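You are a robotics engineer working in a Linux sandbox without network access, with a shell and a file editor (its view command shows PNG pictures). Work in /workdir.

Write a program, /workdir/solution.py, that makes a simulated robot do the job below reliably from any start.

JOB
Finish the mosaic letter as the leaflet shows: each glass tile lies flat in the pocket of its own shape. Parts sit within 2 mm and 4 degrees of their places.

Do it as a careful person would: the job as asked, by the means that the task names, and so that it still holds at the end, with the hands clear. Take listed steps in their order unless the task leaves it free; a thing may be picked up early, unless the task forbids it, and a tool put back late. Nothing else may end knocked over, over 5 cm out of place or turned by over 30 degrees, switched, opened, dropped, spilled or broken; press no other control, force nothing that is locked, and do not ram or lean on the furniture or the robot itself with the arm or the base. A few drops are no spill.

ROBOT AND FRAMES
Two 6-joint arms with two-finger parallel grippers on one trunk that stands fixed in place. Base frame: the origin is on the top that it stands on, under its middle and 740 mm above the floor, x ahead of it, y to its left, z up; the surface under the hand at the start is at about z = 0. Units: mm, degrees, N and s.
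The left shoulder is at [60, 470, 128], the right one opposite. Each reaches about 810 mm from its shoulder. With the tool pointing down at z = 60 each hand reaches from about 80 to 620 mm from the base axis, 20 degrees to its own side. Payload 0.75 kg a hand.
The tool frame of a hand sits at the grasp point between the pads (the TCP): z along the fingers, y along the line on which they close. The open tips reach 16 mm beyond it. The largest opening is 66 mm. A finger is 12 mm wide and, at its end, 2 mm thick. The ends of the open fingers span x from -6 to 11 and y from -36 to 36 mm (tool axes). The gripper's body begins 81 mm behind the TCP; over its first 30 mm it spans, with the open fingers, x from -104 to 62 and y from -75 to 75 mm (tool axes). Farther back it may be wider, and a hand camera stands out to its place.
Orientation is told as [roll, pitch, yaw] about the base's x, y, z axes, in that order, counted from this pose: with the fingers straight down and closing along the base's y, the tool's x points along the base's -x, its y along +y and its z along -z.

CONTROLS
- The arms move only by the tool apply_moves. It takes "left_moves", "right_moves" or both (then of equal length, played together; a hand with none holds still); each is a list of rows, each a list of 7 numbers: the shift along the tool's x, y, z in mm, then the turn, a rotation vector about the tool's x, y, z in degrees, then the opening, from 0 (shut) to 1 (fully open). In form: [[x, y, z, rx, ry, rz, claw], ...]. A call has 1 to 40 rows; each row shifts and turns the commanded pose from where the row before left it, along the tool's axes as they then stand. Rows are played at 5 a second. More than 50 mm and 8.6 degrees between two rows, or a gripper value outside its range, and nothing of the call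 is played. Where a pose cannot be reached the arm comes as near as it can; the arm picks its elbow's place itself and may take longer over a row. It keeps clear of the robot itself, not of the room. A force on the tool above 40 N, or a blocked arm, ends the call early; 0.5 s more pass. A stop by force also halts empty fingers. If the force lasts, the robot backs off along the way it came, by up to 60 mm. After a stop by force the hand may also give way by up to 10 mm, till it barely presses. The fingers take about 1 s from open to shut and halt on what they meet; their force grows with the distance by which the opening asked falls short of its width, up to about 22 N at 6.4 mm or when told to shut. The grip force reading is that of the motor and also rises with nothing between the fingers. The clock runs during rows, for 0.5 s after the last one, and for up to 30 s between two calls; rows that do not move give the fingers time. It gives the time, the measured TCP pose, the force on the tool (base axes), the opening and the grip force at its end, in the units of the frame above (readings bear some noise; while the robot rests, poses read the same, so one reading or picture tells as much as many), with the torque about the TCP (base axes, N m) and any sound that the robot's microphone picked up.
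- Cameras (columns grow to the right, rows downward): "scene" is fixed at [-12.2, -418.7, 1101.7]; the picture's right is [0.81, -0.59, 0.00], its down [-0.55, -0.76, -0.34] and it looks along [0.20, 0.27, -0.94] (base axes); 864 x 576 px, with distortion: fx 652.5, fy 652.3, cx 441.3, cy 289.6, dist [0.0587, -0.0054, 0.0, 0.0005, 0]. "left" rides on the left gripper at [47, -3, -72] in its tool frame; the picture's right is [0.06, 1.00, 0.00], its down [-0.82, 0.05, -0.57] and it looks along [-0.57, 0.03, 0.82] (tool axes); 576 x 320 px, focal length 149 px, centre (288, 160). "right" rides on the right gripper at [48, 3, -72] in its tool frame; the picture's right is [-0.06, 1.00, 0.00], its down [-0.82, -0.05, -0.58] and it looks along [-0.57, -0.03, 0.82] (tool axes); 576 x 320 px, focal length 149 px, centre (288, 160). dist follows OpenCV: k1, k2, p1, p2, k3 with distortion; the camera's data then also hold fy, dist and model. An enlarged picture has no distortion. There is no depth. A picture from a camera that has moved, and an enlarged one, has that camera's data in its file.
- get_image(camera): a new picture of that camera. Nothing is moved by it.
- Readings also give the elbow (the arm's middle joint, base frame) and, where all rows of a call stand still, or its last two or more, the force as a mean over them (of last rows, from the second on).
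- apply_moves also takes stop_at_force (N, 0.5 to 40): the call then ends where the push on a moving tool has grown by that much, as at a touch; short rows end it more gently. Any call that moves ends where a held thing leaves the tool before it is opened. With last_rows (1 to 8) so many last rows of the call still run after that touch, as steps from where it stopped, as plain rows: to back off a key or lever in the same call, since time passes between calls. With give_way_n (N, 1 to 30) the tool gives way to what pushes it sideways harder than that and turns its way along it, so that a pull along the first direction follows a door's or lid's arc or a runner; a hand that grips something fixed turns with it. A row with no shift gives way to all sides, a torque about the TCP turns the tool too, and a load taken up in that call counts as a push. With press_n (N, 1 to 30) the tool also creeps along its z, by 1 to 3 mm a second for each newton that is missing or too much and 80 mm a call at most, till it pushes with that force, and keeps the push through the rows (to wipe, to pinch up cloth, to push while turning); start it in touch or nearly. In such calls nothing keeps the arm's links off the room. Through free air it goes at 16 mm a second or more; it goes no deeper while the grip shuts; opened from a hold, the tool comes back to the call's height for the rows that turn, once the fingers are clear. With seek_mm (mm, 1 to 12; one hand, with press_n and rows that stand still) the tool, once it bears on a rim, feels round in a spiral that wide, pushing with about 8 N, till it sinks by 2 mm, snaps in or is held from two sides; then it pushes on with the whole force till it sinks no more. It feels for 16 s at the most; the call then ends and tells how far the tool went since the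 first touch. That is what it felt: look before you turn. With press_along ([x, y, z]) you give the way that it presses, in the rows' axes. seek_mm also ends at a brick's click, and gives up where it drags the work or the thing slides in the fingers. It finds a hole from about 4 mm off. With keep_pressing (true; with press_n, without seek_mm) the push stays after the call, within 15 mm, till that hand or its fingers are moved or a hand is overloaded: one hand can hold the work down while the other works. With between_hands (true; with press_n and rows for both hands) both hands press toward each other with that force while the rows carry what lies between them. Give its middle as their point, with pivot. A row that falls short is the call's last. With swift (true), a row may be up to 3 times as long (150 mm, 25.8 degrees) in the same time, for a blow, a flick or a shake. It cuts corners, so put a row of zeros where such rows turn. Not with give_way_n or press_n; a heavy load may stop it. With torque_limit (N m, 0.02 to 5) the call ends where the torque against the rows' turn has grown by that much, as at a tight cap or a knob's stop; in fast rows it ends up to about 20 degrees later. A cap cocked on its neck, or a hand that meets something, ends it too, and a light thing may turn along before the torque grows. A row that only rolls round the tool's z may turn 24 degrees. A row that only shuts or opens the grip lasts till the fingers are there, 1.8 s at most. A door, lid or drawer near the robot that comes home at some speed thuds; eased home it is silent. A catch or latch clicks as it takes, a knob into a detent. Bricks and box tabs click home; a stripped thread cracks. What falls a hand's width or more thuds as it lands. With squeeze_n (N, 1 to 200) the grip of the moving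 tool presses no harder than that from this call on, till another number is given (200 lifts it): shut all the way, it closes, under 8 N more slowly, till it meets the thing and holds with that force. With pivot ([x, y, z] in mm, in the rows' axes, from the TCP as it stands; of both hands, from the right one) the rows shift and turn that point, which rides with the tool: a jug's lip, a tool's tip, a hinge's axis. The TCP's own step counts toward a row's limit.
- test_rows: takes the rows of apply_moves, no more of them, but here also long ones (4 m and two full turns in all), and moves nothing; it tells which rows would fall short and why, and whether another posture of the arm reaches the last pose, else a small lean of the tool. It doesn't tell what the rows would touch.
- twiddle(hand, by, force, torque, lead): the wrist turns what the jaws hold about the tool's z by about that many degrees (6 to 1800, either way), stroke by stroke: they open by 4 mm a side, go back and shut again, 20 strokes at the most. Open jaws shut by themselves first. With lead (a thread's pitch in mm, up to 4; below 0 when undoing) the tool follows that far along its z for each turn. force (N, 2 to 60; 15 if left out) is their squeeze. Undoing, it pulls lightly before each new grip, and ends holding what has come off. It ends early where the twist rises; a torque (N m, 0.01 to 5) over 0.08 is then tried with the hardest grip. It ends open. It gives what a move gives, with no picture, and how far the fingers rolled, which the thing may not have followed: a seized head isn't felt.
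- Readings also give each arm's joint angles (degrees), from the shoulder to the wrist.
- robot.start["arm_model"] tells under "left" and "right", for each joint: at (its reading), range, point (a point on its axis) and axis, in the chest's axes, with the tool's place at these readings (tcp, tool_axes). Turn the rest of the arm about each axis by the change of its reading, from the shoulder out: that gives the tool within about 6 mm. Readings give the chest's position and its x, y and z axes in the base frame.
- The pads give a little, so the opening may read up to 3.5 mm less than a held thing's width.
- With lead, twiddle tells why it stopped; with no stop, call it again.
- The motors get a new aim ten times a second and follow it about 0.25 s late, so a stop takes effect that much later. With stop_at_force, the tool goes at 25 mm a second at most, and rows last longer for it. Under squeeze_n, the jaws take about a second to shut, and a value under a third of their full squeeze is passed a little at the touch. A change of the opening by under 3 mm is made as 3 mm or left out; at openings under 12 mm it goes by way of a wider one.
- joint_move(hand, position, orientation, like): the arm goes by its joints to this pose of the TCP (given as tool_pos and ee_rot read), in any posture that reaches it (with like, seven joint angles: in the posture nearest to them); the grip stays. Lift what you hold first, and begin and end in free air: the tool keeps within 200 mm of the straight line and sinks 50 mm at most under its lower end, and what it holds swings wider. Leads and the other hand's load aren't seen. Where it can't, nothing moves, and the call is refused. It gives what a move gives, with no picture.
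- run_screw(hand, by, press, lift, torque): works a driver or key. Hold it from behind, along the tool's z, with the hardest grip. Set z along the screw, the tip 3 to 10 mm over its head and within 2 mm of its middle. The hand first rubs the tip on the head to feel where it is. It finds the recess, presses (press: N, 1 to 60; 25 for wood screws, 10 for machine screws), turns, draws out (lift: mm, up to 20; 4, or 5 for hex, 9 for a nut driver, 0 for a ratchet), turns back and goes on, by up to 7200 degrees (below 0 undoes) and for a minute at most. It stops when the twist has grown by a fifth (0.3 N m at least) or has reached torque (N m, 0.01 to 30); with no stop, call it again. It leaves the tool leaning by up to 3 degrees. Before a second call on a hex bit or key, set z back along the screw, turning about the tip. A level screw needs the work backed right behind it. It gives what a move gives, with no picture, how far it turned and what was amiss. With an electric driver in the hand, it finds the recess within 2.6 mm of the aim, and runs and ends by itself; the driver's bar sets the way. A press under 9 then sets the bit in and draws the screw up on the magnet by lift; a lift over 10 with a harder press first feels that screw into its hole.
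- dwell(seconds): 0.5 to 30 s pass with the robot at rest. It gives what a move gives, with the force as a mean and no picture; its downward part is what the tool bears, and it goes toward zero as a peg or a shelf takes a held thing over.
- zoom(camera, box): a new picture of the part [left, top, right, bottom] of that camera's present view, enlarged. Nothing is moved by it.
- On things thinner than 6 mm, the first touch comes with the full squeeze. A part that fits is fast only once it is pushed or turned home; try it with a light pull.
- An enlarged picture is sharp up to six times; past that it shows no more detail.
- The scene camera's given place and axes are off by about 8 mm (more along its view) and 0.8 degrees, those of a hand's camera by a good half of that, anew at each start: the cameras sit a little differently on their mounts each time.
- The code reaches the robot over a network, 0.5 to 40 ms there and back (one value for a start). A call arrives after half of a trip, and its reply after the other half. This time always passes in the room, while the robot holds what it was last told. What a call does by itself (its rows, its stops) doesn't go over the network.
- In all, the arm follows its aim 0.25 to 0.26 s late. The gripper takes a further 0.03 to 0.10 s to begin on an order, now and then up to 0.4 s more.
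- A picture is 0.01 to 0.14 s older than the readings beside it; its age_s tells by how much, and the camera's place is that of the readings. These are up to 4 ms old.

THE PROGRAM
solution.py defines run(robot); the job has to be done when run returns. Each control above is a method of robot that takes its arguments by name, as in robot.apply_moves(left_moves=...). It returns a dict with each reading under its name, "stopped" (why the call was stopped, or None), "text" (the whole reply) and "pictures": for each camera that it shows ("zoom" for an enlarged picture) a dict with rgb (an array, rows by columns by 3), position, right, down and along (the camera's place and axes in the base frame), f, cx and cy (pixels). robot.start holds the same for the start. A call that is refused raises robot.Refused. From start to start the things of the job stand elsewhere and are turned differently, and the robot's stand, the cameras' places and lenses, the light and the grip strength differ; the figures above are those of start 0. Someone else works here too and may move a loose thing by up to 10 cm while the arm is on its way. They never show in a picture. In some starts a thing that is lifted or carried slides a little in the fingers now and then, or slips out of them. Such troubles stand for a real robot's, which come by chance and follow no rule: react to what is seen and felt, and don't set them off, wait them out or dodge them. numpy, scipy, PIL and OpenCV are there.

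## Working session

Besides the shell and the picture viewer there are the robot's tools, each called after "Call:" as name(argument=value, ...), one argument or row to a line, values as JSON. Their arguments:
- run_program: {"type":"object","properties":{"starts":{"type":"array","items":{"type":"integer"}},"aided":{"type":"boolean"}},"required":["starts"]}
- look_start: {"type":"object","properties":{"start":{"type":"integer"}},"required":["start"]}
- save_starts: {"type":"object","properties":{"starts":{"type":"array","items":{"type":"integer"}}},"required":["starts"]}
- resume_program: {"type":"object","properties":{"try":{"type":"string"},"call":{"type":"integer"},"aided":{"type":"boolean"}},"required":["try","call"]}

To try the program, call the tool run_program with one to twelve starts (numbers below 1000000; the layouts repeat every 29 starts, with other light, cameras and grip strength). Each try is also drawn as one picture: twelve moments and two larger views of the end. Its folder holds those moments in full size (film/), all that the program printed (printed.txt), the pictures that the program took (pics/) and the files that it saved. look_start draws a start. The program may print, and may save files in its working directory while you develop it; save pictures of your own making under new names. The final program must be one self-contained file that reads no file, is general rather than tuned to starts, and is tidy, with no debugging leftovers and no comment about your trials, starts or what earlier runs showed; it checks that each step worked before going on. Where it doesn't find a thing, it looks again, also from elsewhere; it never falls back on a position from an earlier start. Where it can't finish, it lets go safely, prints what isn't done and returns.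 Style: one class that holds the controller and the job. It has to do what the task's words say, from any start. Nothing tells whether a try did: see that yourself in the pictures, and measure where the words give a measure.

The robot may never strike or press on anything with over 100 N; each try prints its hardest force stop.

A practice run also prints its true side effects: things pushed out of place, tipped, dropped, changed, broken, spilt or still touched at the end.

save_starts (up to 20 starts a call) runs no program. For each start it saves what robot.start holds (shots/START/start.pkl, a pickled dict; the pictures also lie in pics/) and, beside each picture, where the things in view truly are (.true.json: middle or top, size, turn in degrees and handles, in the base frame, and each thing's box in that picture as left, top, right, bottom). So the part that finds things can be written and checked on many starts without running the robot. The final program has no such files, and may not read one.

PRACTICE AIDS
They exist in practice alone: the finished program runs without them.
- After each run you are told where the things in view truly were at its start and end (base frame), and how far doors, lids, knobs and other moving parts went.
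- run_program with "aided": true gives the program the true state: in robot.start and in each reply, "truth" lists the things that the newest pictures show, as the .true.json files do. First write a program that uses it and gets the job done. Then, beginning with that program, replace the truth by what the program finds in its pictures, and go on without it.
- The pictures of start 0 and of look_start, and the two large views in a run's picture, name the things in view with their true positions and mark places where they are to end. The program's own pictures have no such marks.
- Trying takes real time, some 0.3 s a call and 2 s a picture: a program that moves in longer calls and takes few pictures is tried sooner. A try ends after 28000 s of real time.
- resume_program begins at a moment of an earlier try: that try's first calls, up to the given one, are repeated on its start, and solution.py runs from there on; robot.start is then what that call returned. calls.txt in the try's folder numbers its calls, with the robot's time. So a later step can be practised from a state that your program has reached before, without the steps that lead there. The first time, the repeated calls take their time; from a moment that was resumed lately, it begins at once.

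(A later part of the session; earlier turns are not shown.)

```bash
cd /workdir && cat src/a_head.py
```

```text
"""Lay the twelve glass tiles of the mosaic letter U into their pockets.

The scene camera finds the blank, the leaflet and the tiles.  Each arm is then
calibrated with its hand camera, on its own fingertips and on the blank.  Tile
by tile, in the leaflet's order, a hand takes the tile by its inner and outer
edge, measures how it sits in the fingers and steers it into its pocket by
sight.  A tile that no arm can both reach and lay is first set down on a free
spot and taken anew.

Lengths are in mm, angles in radians unless named otherwise; poses are 4 x 4
matrices.  A hand's "grip" frame has the tool's axes and lies midway between
the ends of its fingers.
"""
import itertools
from types import SimpleNamespace

import cv2
import numpy as np
from scipy.optimize import least_squares
from scipy.spatial.transform import Rotation

DEG = np.pi / 180

# The kit.  The blank's frame lies on the table under its middle, with x toward
# the tips of the U.  The pockets are listed in the order of the leaflet's steps.
POCKETS = (
    ((101.43, 62.97), (101.44, 105.02), (54.22, 104.99), (70.00, 62.96)),
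    ((66.86, 62.94), (56.27, 90.64), (37.96, 105.00), (21.74, 104.96), (29.22, 62.86)),
    ((14.36, 62.93), (23.53, 77.62), (18.64, 104.89), (-10.55, 103.93), (-1.06, 62.75)),
    ((-7.45, 77.04), (-13.52, 103.31), (-60.01, 83.46), (-29.62, 53.44), (-15.12, 58.49)),
    ((-53.10, 27.71), (-41.31, 41.34), (-42.95, 62.44), (-62.55, 81.76), (-81.81, 61.67)),
    ((-54.75, 25.03), (-74.10, 47.90), (-88.71, 45.58), (-100.36, 16.75), (-59.54, 6.46)),
    ((-56.96, -18.84), (-58.44, -6.56), (-74.61, 7.24), (-100.77, 13.81), (-98.56, -25.76)),
    ((-65.21, -79.22), (-41.23, -44.83), (-55.96, -21.74), (-97.59, -28.56)),
    ((-1.30, -104.17), (-7.88, -76.31), (-23.65, -54.58), (-39.31, -46.22), (-63.13, -81.21)),
    ((37.38, -105.05), (28.95, -62.96), (6.57, -62.17), (-4.84, -76.07), (1.89, -104.86)),
    ((75.51, -62.93), (32.06, -62.97), (37.47, -90.09), (50.30, -104.84), (63.01, -104.90)),
    ((101.69, -104.78), (101.70, -62.94), (78.36, -62.97), (66.25, -105.05)),
)
COLOURS = ("green", "yellow", "blue", "white", "orange", "green",
           "red", "white", "blue", "yellow", "red", "orange")
HUES = {"red": (0.82, -0.41, -0.41), "orange": (0.72, -0.03, -0.69), "yellow": (0.49, 0.32, -0.81),
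        "green": (-0.73, 0.68, 0.05), "blue": (-0.58, -0.21, 0.79)}
RIM_HEIGHT, POCKET_DEPTH, POCKET_PLAY = 31.0, 4.0, 0.7
TILE_HEIGHT, TILE_ROUNDING = 13.0, 1.0
BEND_X, BEND_INNER, BEND_OUTER, TIPS_X = 2.94, 54.92, 111.0, 108.06
JIG_BLOCKS = (((-113, 55), (-36, 122)), ((-113, -127), (-35, -60)), ((-55, -55), (29, 55)))
JIG_HEIGHT = 15.0
# The leaflet's frame lies on the middle of its front foot, with x to its back.
LEAFLET_WIDTH, LEAFLET_DEPTH, LEAFLET_TOP = 420.0, 193.0, (149.0, 265.0)

# The robot.
FINGERTIPS = (3.3, 0.0, 16.0)
FULL_OPENING = 66.0
TOOL_DOWN = np.diag([-1.0, 1.0, -1.0])
# Balls (x, y, z, radius) that cover the gripper's body, in the grip frame.
GRIPPER_BODY = np.array(
    [(-3, y, -112, 25) for y in (-54, -27, 0, 27, 54)]
    + [(-3, y, -85, 22) for y in (-42, 42)]
    + [(-45, 0, -135, 22), (-82, 0, -135, 29), (45, 0, -92, 16), (-3, 0, -160, 36), (-3, 0, -216, 40)], float)
# Balls that cover the camera mast, in the base frame.
MAST = np.array([(0, 0, z, 52) for z in (5, 30)] + [(0, 0, z, 44) for z in (55, 75)]
                + [(-0.27 * (z - 90), 0, z, 21) for z in range(100, 460, 15)], float)
# How far a joint's aim must lead it before it moves, backward and forward.
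FRICTION_LEAD = np.radians([[-0.12, -2.0, -0.9, -0.15, -0.1, -0.15], [0.12, 0.0, 0.0, 0.15, 0.3, 0.15]])
JOINT_SCATTER = np.radians([0.06, 0.06, 0.06, 0.1, 0.08, 0.08])

WORK_AREA = ((-110.0, -720.0), (690.0, 720.0))
GRIP_HEIGHT = 6.0
TRAVEL_HEIGHT = 80.0


class Trouble(Exception):
    """A step did not work out; the job goes on from a new look at things."""


def rigid(position=(0.0, 0.0, 0.0), rotvec=(0.0, 0.0, 0.0), axes=None):
    """The pose with this position, turned by a rotation vector or given by its axes."""
    pose = np.eye(4)
    pose[:3, 3] = position
    if axes is None:
        pose[:3, :3] = cv2.Rodrigues(np.array(rotvec, float))[0]
    else:
        u, _, v = np.linalg.svd(axes)
        pose[:3, :3] = u @ v
    return pose


def twist(six):
    return rigid(six[:3], six[3:6])


def untwist(pose):
    return np.r_[pose[:3, 3], Rotation.from_matrix(pose[:3, :3]).as_rotvec()]


def inverse(pose):
    return np.linalg.inv(pose)


def moved(pose, points):
    return np.asarray(points, float) @ pose[:3, :3].T + pose[:3, 3]


def raised(pose, height):
    return rigid((0, 0, height)) @ pose


def flat_pose(x, y, z, yaw):
    return rigid((x, y, z), (0, 0, yaw))


def hand_pose(x, y, z, yaw):
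    """Fingers straight down, the hand camera facing the way of yaw."""
    return flat_pose(x, y, z, yaw) @ rigid(axes=TOOL_DOWN)


def yaw_of(pose):
    return np.arctan2(pose[1, 0], pose[0, 0])


def tilt_of(pose):
    return np.arccos(min(1.0, abs(pose[2, 2])))


def offset(goal, pose):
    """Shift and turn that bring pose to goal, in the outer frame's axes."""
    return np.r_[goal[:3, 3] - pose[:3, 3], Rotation.from_matrix(goal[:3, :3] @ pose[:3, :3].T).as_rotvec()]


def wrapped(angle):
    return (angle + np.pi) % (2 * np.pi) - np.pi


def unit(vectors):
    return vectors / np.maximum(np.linalg.norm(vectors, axis=-1, keepdims=True), 1e-9)


def at_height(points, z):
    points = np.asarray(points, float)
    return np.concatenate([points, np.broadcast_to(z, points.shape[:-1])[..., None]], axis=-1)


def side_normals(polygon):
    along = unit(np.roll(polygon, -1, axis=0) - polygon)
    return np.c_[along[:, 1], -along[:, 0]]


def inset(polygon, by):
    normals = side_normals(polygon)
    reach = (normals * polygon).sum(axis=1) - by
    return np.array([np.linalg.solve(normals[[i - 1, i]], reach[[i - 1, i]]) for i in range(len(polygon))])


def centroid(polygon):
    moments = cv2.moments(polygon.astype(np.float32))
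    return np.array([moments["m10"], moments["m01"]]) / moments["m00"]


def outline(polygon, z, step=2.0, margin=1.5):
    """Samples along a counter-clockwise polygon: rows of point, tangent and outward direction."""
    rows = []
    for a, b, normal in zip(polygon, np.roll(polygon, -1, axis=0), side_normals(polygon)):
        length = np.linalg.norm(b - a)
        spots = np.linspace(margin, length - margin, max(2, int(length / step))) if length > 3 * margin \
            else [length / 2]
        rows += [[(*(a + (b - a) * s / length), z), (*((b - a) / length), 0), (*normal, 0)] for s in spots]
    return np.array(rows)


def prism(polygon, low, high):
    return np.vstack([at_height(polygon, low), at_height(polygon, high)])


def prism_distance(points, polygon, height):
    """About how far points lie outside a convex prism that stands on z = 0."""
    normals = side_normals(polygon)
    aside = (points[..., :2] @ normals.T - (normals * polygon).sum(axis=1)).max(axis=-1)
    return corner_distance(aside, points[..., 2] - height)


def corner_distance(a, b):
    return np.where((a > 0) & (b > 0), np.hypot(a, b), np.maximum(a, b))


def rectangle(low, high):
    return np.array([low, (high[0], low[1]), high, (low[0], high[1])], float)


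def letter_shape():
    """The outline of the U, counter-clockwise."""
    turn = np.linspace(90 * DEG, 270 * DEG, 46)
    arc = np.c_[np.cos(turn), np.sin(turn)]
    return np.vstack([[(TIPS_X, BEND_OUTER)], arc * BEND_OUTER + (BEND_X, 0),
                      [(TIPS_X, -BEND_OUTER), (TIPS_X, -BEND_INNER)],
                      arc[::-1] * BEND_INNER + (BEND_X, 0), [(TIPS_X, BEND_INNER)]])


def finger_corners(opening, side, depths):
    """Corners of a finger's cross sections at these distances from its end, in the grip frame."""
    return np.array([(x, side * (opening / 2 + y), -d) for d in depths
                     for x in (5.0 + 0.197 * d, -5.0 - 0.355 * d)
                     for y in (-0.09 + 0.1 * d, 1.59 + 0.454 * d)])


def project(view, points):
    """Pixel positions of points given in the camera's frame."""
    return points[..., :2] / np.maximum(points[..., 2:], 1e-3) * view.f + view.centre


def pixels(view, points):
    return project(view, moved(inverse(view.pose), points))


def sample(image, where):
    """The image at these pixel positions; NaN outside it."""
    grid = np.clip(where - 0.5, -1e4, 1e4).reshape(where.shape[0], -1, 2).astype(np.float32)
    values = cv2.remap(image, grid, None, cv2.INTER_LINEAR, borderMode=cv2.BORDER_CONSTANT,
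                       borderValue=(np.nan,) * 3)
    return values.reshape(where.shape[:-1] + image.shape[2:])


class Mosaic:
    """The controller and the job."""

    def __init__(self, robot):
        self.robot = robot
        self.reading = robot.start
        self.random = np.random.default_rng(0)
        self.arms = [self.make_arm(name) for name in ("left", "right")]
        self.scene = self.make_view(robot.start["pictures"]["scene"])
        self.pockets = [np.array(pocket, float) for pocket in POCKETS]
        self.shapes = [inset(pocket, POCKET_PLAY) - centroid(pocket) for pocket in self.pockets]
        self.seats = [rigid((*centroid(pocket), RIM_HEIGHT - POCKET_DEPTH)) for pocket in self.pockets]
        self.blank = None
        self.leaflet = None
        self.loose = {}
        self.laid = set()
```

```bash
cd /workdir && cat src/b_see.py
```

```text
    # ---------------------------------------------------------------- pictures

    @staticmethod
    def make_view(picture):
        axes = np.stack([picture[name] for name in ("right", "down", "along")], axis=1)
        return SimpleNamespace(image=np.asarray(picture["rgb"], np.float32), f=picture["f"],
                               centre=np.array([picture["cx"], picture["cy"]]),
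                               pose=rigid(picture["position"], axes=axes), covers=[])

    def look(self, arm, points=None):
        """A picture by an arm's camera, or by the scene camera, enlarged so as to frame these points."""
        lens = arm.lens if arm else self.scene
        if arm:
            lens.pose = self.grip_pose(arm) @ arm.mount
        size = np.array(lens.image.shape[1::-1], float)
        low, high = np.zeros(2), size
        if points is not None:
            where = np.clip(pixels(lens, points), 0, size)
            low, high = where.min(axis=0), where.max(axis=0)
        half = size / 2 * np.clip(((high - low) / size).max(), 1 / 6, 1)
        middle = np.clip((low + high) / 2, half, size - half)
        box = np.clip([middle - half, middle + half], 0, size).ravel()
        reply = self.robot.zoom(camera=arm.name if arm else "scene", box=box.tolist())
        view = self.make_view(reply["pictures"]["zoom"])
        view.pose = lens.pose
        if arm:
            view.covers = [moved(self.grip_pose(arm), finger_corners(self.opening(arm), side, (0, 55)))
                           for side in (1, -1)]
        return view

    @staticmethod
    def hidden(view, covers, margin):
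        """An image that is 1 where convex bodies, given by their corners, stand in the way."""
        mask = np.zeros(view.image.shape[:2], np.uint8)
        for corners in covers:
            seen = moved(inverse(view.pose), corners)
            if seen[:, 2].min() > 3:
                hull = cv2.convexHull(np.clip(project(view, seen), -1e4, 1e4).astype(np.int32))
                cv2.fillConvexPoly(mask, hull, 1)
                cv2.polylines(mask, [hull], True, 1, 1 + int(2 * margin * view.f / seen[:, 2].max()))
        return mask.astype(np.float32)

    @staticmethod
    def contrast(view, kind):
        """An image whose values fall as one leaves a thing of this kind across its outline."""
        if kind in HUES:
            return view.image @ np.float32(HUES[kind])
        weights = {"white": (0.1, 0.2, 0.7), "pocket": (0, -0.4, -0.6), "finger": (-0.33, -0.33, -0.33)}
        return view.image @ np.float32(weights[kind])

    # ------------------------------------------------------------ model fitting

    def scan(self, view, pose, edges, kind, spread, width, pivot=None):
        """Search widely round pose, at random and ever more closely, for the best match of the edges."""
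        pivot = pose if pivot is None else pivot
        edges = edges[::max(1, len(edges) // 250)]
        points = moved(inverse(pivot) @ pose, edges[:, 0])
        outward = edges[:, 2] @ (inverse(pivot) @ pose)[:3, :3].T
        to_camera = inverse(view.pose) @ pivot
        scale = view.f / np.linalg.norm(moved(to_camera, points.mean(axis=0)))
        image, spread = self.contrast(view, kind), np.array(spread, float)
        guesses = self.random.normal(size=(4000, 6)) * spread
        for coarse in (3.0, 2.0, 1.5, 1.0, 1.0, 0.7):
            blurred = cv2.GaussianBlur(image, (0, 0), max(0.6, 0.3 * coarse * width * scale))
            turns = Rotation.from_rotvec(guesses[:, 3:]).as_matrix().transpose(0, 2, 1)
            inner, outer = (sample(blurred, project(view, moved(to_camera, p @ turns + guesses[:, None, :3])))
                            for p in (points - coarse * width * outward, points + 0.6 * width * outward))
            fall = np.clip(np.nan_to_num(inner - outer), -35, 35)
            best = guesses[np.argsort(-(np.abs(fall) if kind == "white" else fall).mean(axis=1))[:30]]
            scatter = 0.3 * np.cov(best.T) + np.diag(0.002 * spread ** 2)
            guesses = np.vstack([best, best[self.random.integers(30, size=1200)]
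                                 + self.random.multivariate_normal(np.zeros(6), scatter, 1200)])
        return pivot @ twist(best[0]) @ inverse(pivot) @ pose

    def measure_edges(self, view, image, mask, pose, edges, reach, either_way):
        """Find each model edge across its direction.

        Returns, for the samples in view, the pixels that a small twist of the model moves them by,
        their distance from the edge found (NaN if there is none) and their pixels per mm.
        """
        to_camera = inverse(view.pose) @ pose
        seen = moved(to_camera, edges[:, 0])
        where = project(view, seen)
        along = unit(project(view, moved(to_camera, edges[:, 0] + edges[:, 1])) - where)
        across = np.c_[-along[:, 1], along[:, 0]]
        scale = ((project(view, moved(to_camera, edges[:, 0] + edges[:, 2])) - where) * across).sum(axis=1)
        across, scale = across * np.sign(scale)[:, None], np.abs(scale)
        keep = (seen[:, 2] > 20) & (scale > 0.3) & (sample(mask, where[:, None])[:, 0] == 0)
        if not keep.any():
            return np.zeros((0, 6)), np.zeros(0), np.zeros(0)
        edges, seen, where, along, across, scale = (a[keep] for a in (edges, seen, where, along, across, scale))
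        window = np.maximum(reach * scale, 1.5)[:, None]
        steps = np.arange(-np.ceil(window.max()) - 1.5, np.ceil(window.max()) + 1.6, 0.5)
        line = where[:, None] + steps[:, None] * across[:, None]
        profile = sum(sample(image, line + shift * along[:, None]) for shift in (-1.3, 0, 1.3)) / 3
        fall = np.nan_to_num(profile[:, :-3] - profile[:, 3:])
        steps = steps[:-3] + 0.75
        fall = np.abs(fall) if either_way else fall
        merit = np.where(np.abs(steps) <= window + 0.5, fall * np.exp(-0.5 * (steps / window) ** 2), -1)
        merit[:, 1:-1] *= (fall[:, 1:-1] >= fall[:, :-2]) & (fall[:, 1:-1] >= fall[:, 2:])
        peak = np.clip(merit.argmax(axis=1), 1, len(steps) - 2)
        before, top, after = (fall[np.arange(len(peak)), peak + i] for i in (-1, 0, 1))
        distance = steps[peak] + 0.25 * np.clip((after - before) / np.maximum(2 * top - before - after, 1e-6), -1, 1)
        distance[(top < 3.5) | (merit.max(axis=1) <= 0)] = np.nan
        pull = view.f / seen[:, 2:] * np.c_[across, -(across * seen[:, :2]).sum(axis=1) / seen[:, 2]]
        pull = pull @ to_camera[:3, :3]
        return np.c_[pull, np.cross(edges[:, 0], pull)], distance, scale

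    def fit(self, sights, pose, kind, spread, reaches, expected=None):
        """Refine a pose on the edges in several pictures.

        sights lists (view, mask, function from pose to edges).  spread is how far the pose may stray
        from the expected one, in its own axes.  support is the share of the edges in view that match.
        """
        expected = pose if expected is None else expected
        images = [self.contrast(view, kind) for view, _, _ in sights]
        stiffness = np.diag(1 / np.square(spread))
        for reach in reaches:
            parts = [self.measure_edges(view, image, mask, pose, edges(pose), reach, kind == "white")
                     for (view, mask, edges), image in zip(sights, images)]
            slopes, distance, scale = (np.concatenate(part) for part in zip(*parts))
            in_view, found = len(distance), np.isfinite(distance)
            slopes, distance, scale = slopes[found], distance[found], scale[found]
            strayed, change = untwist(inverse(expected) @ pose), np.zeros(6)
            for narrowing in (1.5, 2, 3, 4, 6, 8):
                miss = (distance - slopes @ change) / np.maximum(reach * scale / narrowing, 0.45)
                weight = 1 / (1 + miss ** 2) ** 2
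                certainty = slopes.T @ (slopes * weight[:, None])
                change = np.linalg.solve(certainty + stiffness, slopes.T @ (weight * distance) - stiffness @ strayed)
            pose = pose @ twist(change)
        matches = int((np.abs(distance - slopes @ change) < np.maximum(0.3 * scale, 0.7)).sum())
        return SimpleNamespace(pose=pose, matches=matches, in_view=in_view, support=matches / max(in_view, 1),
                               certainty=certainty)

    def match_outlines(self, view, area, shapes, low, high, count):
        """Slide and turn flat shapes over an area; yields (shape's index, x, y, yaw, share that matches).

        Sides that face the camera are looked for at the height low, the others at the height high.
        """
        cell, ways = 2.0, 16
        fine = np.stack(np.meshgrid(*(np.arange(a, b, cell / 2) for a, b in zip(*area))), axis=-1)
        ground = fine[::2, ::2]
        tensors = []
        for z in (low, high):
            flat = cv2.GaussianBlur(sample(view.image, pixels(view, at_height(fine, z))), (0, 0), 0.8)
            dy, dx = (np.nan_to_num(d) for d in np.gradient(flat, axis=(0, 1)))
            tensors.append([cv2.blur((a * b).sum(axis=2), (2, 2))[::2, ::2] for a, b in ((dx, dx), (dx, dy), (dy, dy))])
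        border = int(max(np.abs(edges[:, 0, :2]).max() for edges in shapes) * 1.5 / cell) + 2
        maps = []
        for angle in np.arange(ways) * 2 * np.pi / ways:
            c, s = np.cos(angle), np.sin(angle)
            xx, xy, yy = np.where((view.pose[:2, 3] - ground) @ (c, s) > 0, *tensors)
            power = np.maximum(c * c * xx + 2 * c * s * xy + s * s * yy, 0)
            strength = np.clip(np.sqrt(power) / 8 - 0.2, 0, 1) * (power / (xx + yy + 1e-6)) ** 3
            strength = 0.5 * strength + 0.5 * cv2.dilate(strength, np.ones((3, 3)))
            maps.append(np.pad((100 * strength).astype(np.uint16), border))
        rows, columns = ground.shape[:2]
        for index, edges in enumerate(shapes):
            best, best_yaw = np.zeros((rows, columns), np.uint16), np.zeros((rows, columns))
            turns = int(np.linalg.norm(edges[:, 0, :2], axis=1).max() * 2)
            for yaw in np.arange(turns) * 2 * np.pi / turns:
                shifts = np.rint(moved(flat_pose(0, 0, 0, yaw), edges[:, 0])[:, :2] / cell).astype(int) + border
                facing = np.rint((np.arctan2(edges[:, 2, 1], edges[:, 2, 0]) + yaw) * ways / (2 * np.pi)).astype(int)
                total = np.zeros_like(best)
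                for (i, j), way in zip(shifts, facing % ways):
                    total += maps[way][j:j + rows, i:i + columns]
                best_yaw[total > best] = yaw
                best = np.maximum(best, total)
            for _ in range(count):
                j, i = np.unravel_index(best.argmax(), best.shape)
                yield index, *ground[j, i], best_yaw[j, i], best[j, i] / (100 * len(edges))
                best[max(j - 6, 0):j + 7, max(i - 6, 0):i + 7] = 0

    # -------------------------------------------------------------- the blank

    def rim_edges(self, step=2.0):
        """The edges of the blank's pale top, with 'outward' pointing onto it."""
        border = outline(letter_shape(), RIM_HEIGHT, step, 3.0) * np.array([1, 1, -1])[:, None]
        return np.vstack([border] + [outline(pocket, RIM_HEIGHT, step)
                                     for k, pocket in enumerate(self.pockets) if k not in self.laid])

    def fit_blank(self, views, pose, spread, reaches, covers=(), about=(0.0, 0.0)):
        """Fit the blank; spread holds for the point of its top that is given by about."""
        middle = rigid((*about, RIM_HEIGHT))
        edges = self.rim_edges()
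        edges[:, 0] -= middle[:3, 3]
        covers = list(covers) + [moved(pose @ self.seats[k], prism(self.shapes[k], POCKET_DEPTH, TILE_HEIGHT))
                                 for k in self.laid]
        sights = [(view, self.hidden(view, view.covers + covers, 1.5), lambda _: edges) for view in views]
        found = self.fit(sights, pose @ middle, "pocket", spread, reaches)
        found.pose = found.pose @ inverse(middle)
        return found

    def blank_corners(self, margin):
        reach = BEND_OUTER + margin
        return moved(self.blank, at_height(rectangle((-reach, -reach), (reach, reach)), RIM_HEIGHT))

    def find_blank(self):
        """Find the blank with the scene camera, and correct that camera's pose by it."""
        view = self.look(None)
        rough = np.vstack([outline(inset(pocket, 0.5), RIM_HEIGHT, 14.0, 5.0) for pocket in self.pockets])
        guesses = list(self.match_outlines(view, WORK_AREA, [rough], RIM_HEIGHT, RIM_HEIGHT, 4))
        for _, x, y, yaw, _ in guesses:
            self.blank = flat_pose(x, y, 0, yaw)
            view = self.look(None, self.blank_corners(15))
            pose = self.scan(view, self.blank, self.rim_edges(), "pocket", (4, 4, 6, 0.01, 0.01, 0.03), 1.8)
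            found = self.fit_blank([view], pose, (15, 15, 15, 0.02, 0.02, 0.05), (1.5, 1.0, 0.7, 0.5))
            if found.support > 0.55:
                self.blank = flat_pose(*found.pose[:2, 3], 0, yaw_of(found.pose))
                self.scene.pose = self.blank @ inverse(found.pose) @ self.scene.pose
                return True
        self.blank = None
        return False

    # ------------------------------------------------------------- the leaflet

    def find_leaflet(self):
        """Find the leaflet as a bright leaning rectangle that faces the robot."""
        view = self.look(None)
        slope = np.hypot(*LEAFLET_TOP)
        face = np.array([(0, 1, 0), (LEAFLET_TOP[0] / slope, 0, LEAFLET_TOP[1] / slope)])
        edges = outline(rectangle((-LEAFLET_WIDTH / 2, 0), (LEAFLET_WIDTH / 2, slope)), 0, 20.0, 10.0)[..., :2] @ face
        paper = np.log(view.image.min(axis=2) + 20)
        guesses = np.array(list(itertools.product(np.arange(250, 700, 7.0), np.arange(-420, 421, 7.0),
                                                  np.arange(-30, 31, 2.5) * DEG)))
        for width in (7.0, 5.0, 3.0, 2.5):
            blurred = cv2.GaussianBlur(paper, (0, 0), 0.15 * width)
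            scores = []
            for part in np.array_split(guesses, 1 + len(guesses) // 5000):
                turns = Rotation.from_rotvec(np.outer(part[:, 2], (0, 0, 1))).as_matrix().transpose(0, 2, 1)
                inner, outer = (sample(blurred, pixels(view, (edges[:, 0] + by * edges[:, 2]) @ turns
                                                       + at_height(part[:, None, :2], 0)))
                                for by in (-width, width))
                bright = np.nan_to_num(np.clip(inner - np.percentile(paper[::8, ::8], 97), -0.6, -0.2) + 0.4)
                scores.append((np.clip(np.nan_to_num(inner - outer), -0.1, 0.3) + 0.5 * bright).mean(axis=1))
            scores = np.concatenate(scores)
            best = guesses[np.argsort(-scores)[:40]]
            guesses = np.vstack([best, np.repeat(best, 60, axis=0)
                                 + self.random.normal(size=(2400, 3)) * (0.6, 0.6, 0.003) * width])
        self.leaflet = flat_pose(best[0, 0], best[0, 1], 0, best[0, 2])
        return scores.max()

    # --------------------------------------------------------------- the tiles

    def tile_edges(self, k, view, pose, far_only=False):
        """A tile's silhouette: the foot of the sides that face the camera, the top of the others."""
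        edges = outline(self.shapes[k], 0.0, 1.5, 2.0)
        sight = unit(moved(inverse(pose), view.pose[:3, 3]) - edges[:, 0])
        lean = (sight * edges[:, 2]).sum(axis=1)
        grazing = np.tan(0.5 * np.arctan2(np.abs(lean), sight[:, 2]))
        edges[:, 0, 2] = np.where(lean > 0, 0.0, TILE_HEIGHT - TILE_ROUNDING * (1 - grazing))
        return edges[lean <= 0] if far_only else edges

    def tile_corners(self, k, pose, margin=0.0):
        shape = self.shapes[k] + margin * unit(self.shapes[k])
        return moved(pose, prism(shape, 0, TILE_HEIGHT))

    def fit_tile(self, view, k, pose, spread, reaches, expected=None):
        """Fit a tile's silhouette; here support is the share of all of it, seen or not, that matches."""
        sight = (view, self.hidden(view, view.covers, 1.0), lambda at: self.tile_edges(k, view, at))
        found = self.fit([sight], pose, COLOURS[k], spread, reaches, expected)
        found.seen = found.in_view / len(self.tile_edges(k, view, pose))
        return found

    def colour_match(self, view, k, pose):
        """From 0 to 1, how well the colours within a tile's silhouette suit that tile."""
        edge = self.tile_edges(k, view, pose)
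        inner = np.vstack([edge[:, 0] - by * edge[:, 2] for by in (1.5, 4, 8)])
        inside, table = (sample(view.image, pixels(view, moved(pose, points))[:, None])[:, 0]
                         for points in (inner, edge[:, 0] + 12 * edge[:, 2]))
        inside, table = (colours[np.isfinite(colours[:, 0])] for colours in (inside, table))
        if min(len(inside), len(table)) < 10:
            return 0.0
        table = table[np.argsort(np.ptp(table, axis=1) / (table.sum(axis=1) + 1))[:len(table) // 2]].mean(axis=0)
        colour = inside.mean(axis=0) * table.mean() / (table + 1)
        chroma = colour - colour.mean()
        vivid = np.linalg.norm(chroma)
        if COLOURS[k] == "white":
            return float(np.clip((32 - vivid) / 14, 0, 1) * np.clip((colour.mean() / table.mean() - 0.85) / 0.15, 0, 1))
        hue_error = np.arccos(np.clip(chroma @ unit(np.array(HUES[COLOURS[k]])) / max(vivid, 1e-6), -1, 1))
        return float(np.clip((32 * DEG - hue_error) / (14 * DEG), 0, 1) * np.clip((vivid - 4) / 12, 0, 1))

    def spot_tiles(self, view, area, wanted, floor=0.0):
        """The wanted tiles that seem to lie flat at the height floor in an area, as (score, tile, pose)."""
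        wanted, spotted = list(wanted), []
        shapes = [outline(self.shapes[k], 0, 6.0, 3.0) for k in wanted]
        for index, x, y, yaw, share in self.match_outlines(view, area, shapes, floor, floor + TILE_HEIGHT - 1, 5):
            k, pose = wanted[index], flat_pose(x, y, floor, yaw)
            if share < 0.4 or self.colour_match(view, k, pose) == 0:
                continue
            found = self.fit_tile(view, k, pose, (5, 5, 1, 0.003, 0.003, 0.2), (3.0, 2.0, 1.2, 0.8))
            score = found.support * min(1.0, found.seen + 0.15) * (0.6 + 0.4 * self.colour_match(view, k, found.pose))
            spotted.append((score, k, flat_pose(*found.pose[:2, 3], floor, yaw_of(found.pose))))
        return spotted

    def note_tiles(self, spotted):
        """Enter the best of these sightings in the map, one for each tile and for each place."""
        noted = {}
        for score, k, pose in sorted(spotted, key=lambda sighting: -sighting[0]):
            taken = any(np.linalg.norm(pose[:3, 3] - other[:3, 3]) < 22 for other in noted.values())
            if score > 0.62 and k not in noted and not taken:
                noted[k] = pose
        self.loose = {k: pose for k, pose in self.loose.items()
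                      if all(np.linalg.norm(pose[:3, 3] - other[:3, 3]) >= 22 for other in noted.values())}
        self.loose.update(noted)
        return noted

    def unlaid(self):
        return [k for k in range(len(POCKETS)) if k not in self.laid]

    def survey(self):
        """Look for all loose tiles with the scene camera, part by part of the table."""
        (x0, y0), (x1, y1) = WORK_AREA
        spotted = []
        for xs, ys in itertools.product(itertools.pairwise(np.linspace(x0, x1, 3)),
                                        itertools.pairwise(np.linspace(y0, y1, 4))):
            area = ((xs[0] - 35, ys[0] - 35), (xs[1] + 35, ys[1] + 35))
            spotted += self.spot_tiles(self.look(None, at_height(rectangle(*area), 0)), area, self.unlaid())
        return self.note_tiles([s for s in spotted if self.on_open_table(s[2])])

    def on_open_table(self, pose):
        return self.low_distance(pose[None, :3, 3] + (0, 0, 2), tiles=False)[0] > 8 \
            and self.leaflet_distance(pose[None, :3, 3])[0] > 8
```

```bash
cd /workdir && cat src/c_move.py; cat dev/build.sh; cat dev/s1.py; ls dev runs
```

```text
    # -------------------------------------------------------------- kinematics

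    def make_arm(self, name):
        start = self.robot.start
        model = start["arm_model"][name]
        chest = rigid(start["chest position"], axes=np.array(start["chest axes"]).T)
        used = [i for i, axis in enumerate(model["axis"]) if any(axis)]
        lens = self.make_view(start["pictures"][name])
        arm = SimpleNamespace(
            name=name, used=used, zero=np.radians(model["at"])[used], limits=np.radians(model["range"])[used],
            points=moved(chest, np.array(model["point"])[used]),
            axes=unit(np.array(model["axis"])[used] @ chest[:3, :3].T),
            tool=chest @ rigid(model["tcp"], axes=np.array(model["tool_axes"]).T),
            lens=lens, base=np.eye(4), errors=np.zeros(6), tip=rigid(FINGERTIPS),
            lead=FRICTION_LEAD.copy(), claw=1.0, holding=None)
        arm.command = self.read_tool(arm)
        arm.mount = inverse(arm.command @ arm.tip) @ lens.pose
        return arm

    def read_tool(self, arm):
        turn = Rotation.from_euler("xyz", self.reading[arm.name + "_ee_rot"], degrees=True).as_matrix()
        return rigid(self.reading[arm.name + "_tool_pos"], axes=turn @ TOOL_DOWN)

    def opening(self, arm):
        return self.reading[arm.name + "_opening"]

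    @staticmethod
    def chain(arm, joints, base=None, tip=None):
        """The pose of the arm's end at these joint angles, and its Jacobian."""
        pose, axes, points = np.eye(4) if base is None else base, [], []
        for axis, point, angle in zip(arm.axes, arm.points, joints - arm.zero):
            axes.append(pose[:3, :3] @ axis)
            points.append(moved(pose, point))
            link = rigid(rotvec=axis * angle)
            link[:3, 3] = point - link[:3, :3] @ point
            pose = pose @ link
        pose = pose @ arm.tool if tip is None else pose @ arm.tool @ tip
        return pose, np.vstack([np.cross(axes, pose[:3, 3] - points).T, np.transpose(axes)])

    def forward(self, arm, joints):
        """The calibrated grip pose at these joint readings, and its Jacobian."""
        return self.chain(arm, joints + arm.errors, arm.base, arm.tip)

    def joints(self, arm):
        """The joint readings, made finer by the reading of the tool's pose."""
        joints = np.radians(self.reading[arm.name + "_joint angles"])[arm.used]
        pose, jacobian = self.chain(arm, joints)
        weights = np.r_[[10.0] * 3, [10 / DEG] * 3]
        system = np.vstack([jacobian * weights[:, None], np.eye(6) * 10 / DEG])
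        misses = np.r_[offset(self.read_tool(arm), pose) * weights, np.zeros(6)]
        return joints + np.linalg.lstsq(system, misses, rcond=None)[0]

    def grip_pose(self, arm):
        return self.forward(arm, self.joints(arm))[0]

    def shoulder(self, arm):
        return moved(arm.base, arm.points[1])

    def solve(self, arm, goal, near=None):
        """Joint readings that put the grip at goal, elbow up and short of every limit; else None."""
        if near is None:
            wrist = moved(goal @ inverse(arm.tip) @ inverse(arm.tool), arm.points[4]) - self.shoulder(arm)
            links = np.linalg.norm(np.diff(arm.points[[1, 2, 4]], axis=0), axis=1)
            if not 0.3 < np.linalg.norm(wrist) / links.sum() < 0.985:
                return None
            bearing = np.arctan2(wrist[1], wrist[0])
            roll = wrapped(yaw_of(goal) + np.pi - bearing)
            near = np.array([bearing * arm.axes[0, 2], 0.2, 1.5, 0.0, 1.4, roll * -arm.axes[0, 2]])
        joints = near.copy()
        for _ in range(25):
            pose, jacobian = self.forward(arm, joints)
            step = np.linalg.lstsq(jacobian, offset(goal, pose), rcond=None)[0]
            joints += step * min(1.0, 0.4 / max(np.abs(step).max(), 1e-9))
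            if np.abs(step).max() < 1e-4:
                free = (joints > arm.limits[:, 0] + 3 * DEG) & (joints < arm.limits[:, 1] - 3 * DEG)
                return joints if free.all() and joints[2] > 24 * DEG else None
        return None

    # --------------------------------------------------------------- obstacles

    def low_distance(self, points, tiles=True, without=None):
        """How far points lie from the blank, its jig and the tiles."""
        local = moved(inverse(self.blank), points)
        radius = np.hypot(np.minimum(local[..., 0] - BEND_X, 0), local[..., 1])
        aside = np.maximum(np.maximum(BEND_INNER - radius, radius - BEND_OUTER), local[..., 0] - TIPS_X)
        gaps = [corner_distance(aside, local[..., 2] - RIM_HEIGHT)]
        gaps += [prism_distance(local, rectangle(*block), JIG_HEIGHT) for block in JIG_BLOCKS]
        if tiles:
            poses = {**self.loose, **{k: self.blank @ self.seats[k] for k in self.laid}}
            gaps += [prism_distance(moved(inverse(pose), points), self.shapes[k], TILE_HEIGHT)
                     for k, pose in poses.items() if k != without]
        return np.min(gaps, axis=0)

    def leaflet_distance(self, points):
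        local = moved(inverse(self.leaflet), points)
        section = np.array([(0, 0), (LEAFLET_DEPTH, 0), (LEAFLET_DEPTH, LEAFLET_TOP[1]), LEAFLET_TOP], float)
        return prism_distance(np.stack([local[..., 0], local[..., 2], np.abs(local[..., 1])], axis=-1),
                              section, LEAFLET_WIDTH / 2)

    def mast_distance(self, arm, points):
        balls = moved(arm.base, MAST[:, :3])
        return (np.linalg.norm(points[..., None, :] - balls, axis=-1) - MAST[:, 3]).min(axis=-1)

#!/bin/bash
# usage: build.sh [dev script]
cd /workdir; cat src/[a-z]_*.py > dev/core.py; cat dev/core.py $1 > solution.py; python3 -m py_compile solution.py; date


import pickle, time
def run(robot):
    truth=robot.start['truth']
    m=Mosaic(robot)
    for arm in m.arms:
        sg=1 if arm.name=='left' else -1
        robot.joint_move(hand=arm.name,position=[270,sg*490,260],orientation=[0,0,0])
    t0=time.time(); ok=m.find_blank(); t1=time.time()
    B=[t for t in truth if t['name'].startswith('mosaic')][0]; L=[t for t in truth if t['name']=='leaflet'][0]
    W=flat_pose(*B['centre'][:2],0,(B['yaw']+90)*DEG)@inverse(m.blank)
    sc=m.find_leaflet(); t2=time.time()
    e=untwist(inverse(flat_pose(*L['centre'][:2],0,(L['yaw']+90)*DEG)@rigid((-96.5,0,0)))@W@m.leaflet)
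    m.survey(); t3=time.time()
    print('blank',ok,untwist(W)[[0,1]].round(0),'leaflet %.2f'%sc,e[:2].round(0),round(e[5]/DEG,1),'missing',set(range(12))-set(m.loose),'t %.0f %.0f %.0f'%(t1-t0,t2-t1,t3-t2))
dev:
b1.py
b2.py
b3.py
blank1.pkl
build.sh
c1.py
c2.py
cal.pkl
core.py
e1.py
e2.py
e3.py
e4.py
e5.py
f1.py
f2.py
fit.py
g1.py
k1.py
k2.py
kin.py
lib.py
plot.py
polys0.pkl
s1.py
sheet.py
t1.py
util.py
view

runs:
002_start1
004_start2
005_start3
006_start3
007_start7
008_start12
008_start3
009_start6
010_start12
010_start19
010_start27
011_start1
011_start10
011_start12
011_start3
```

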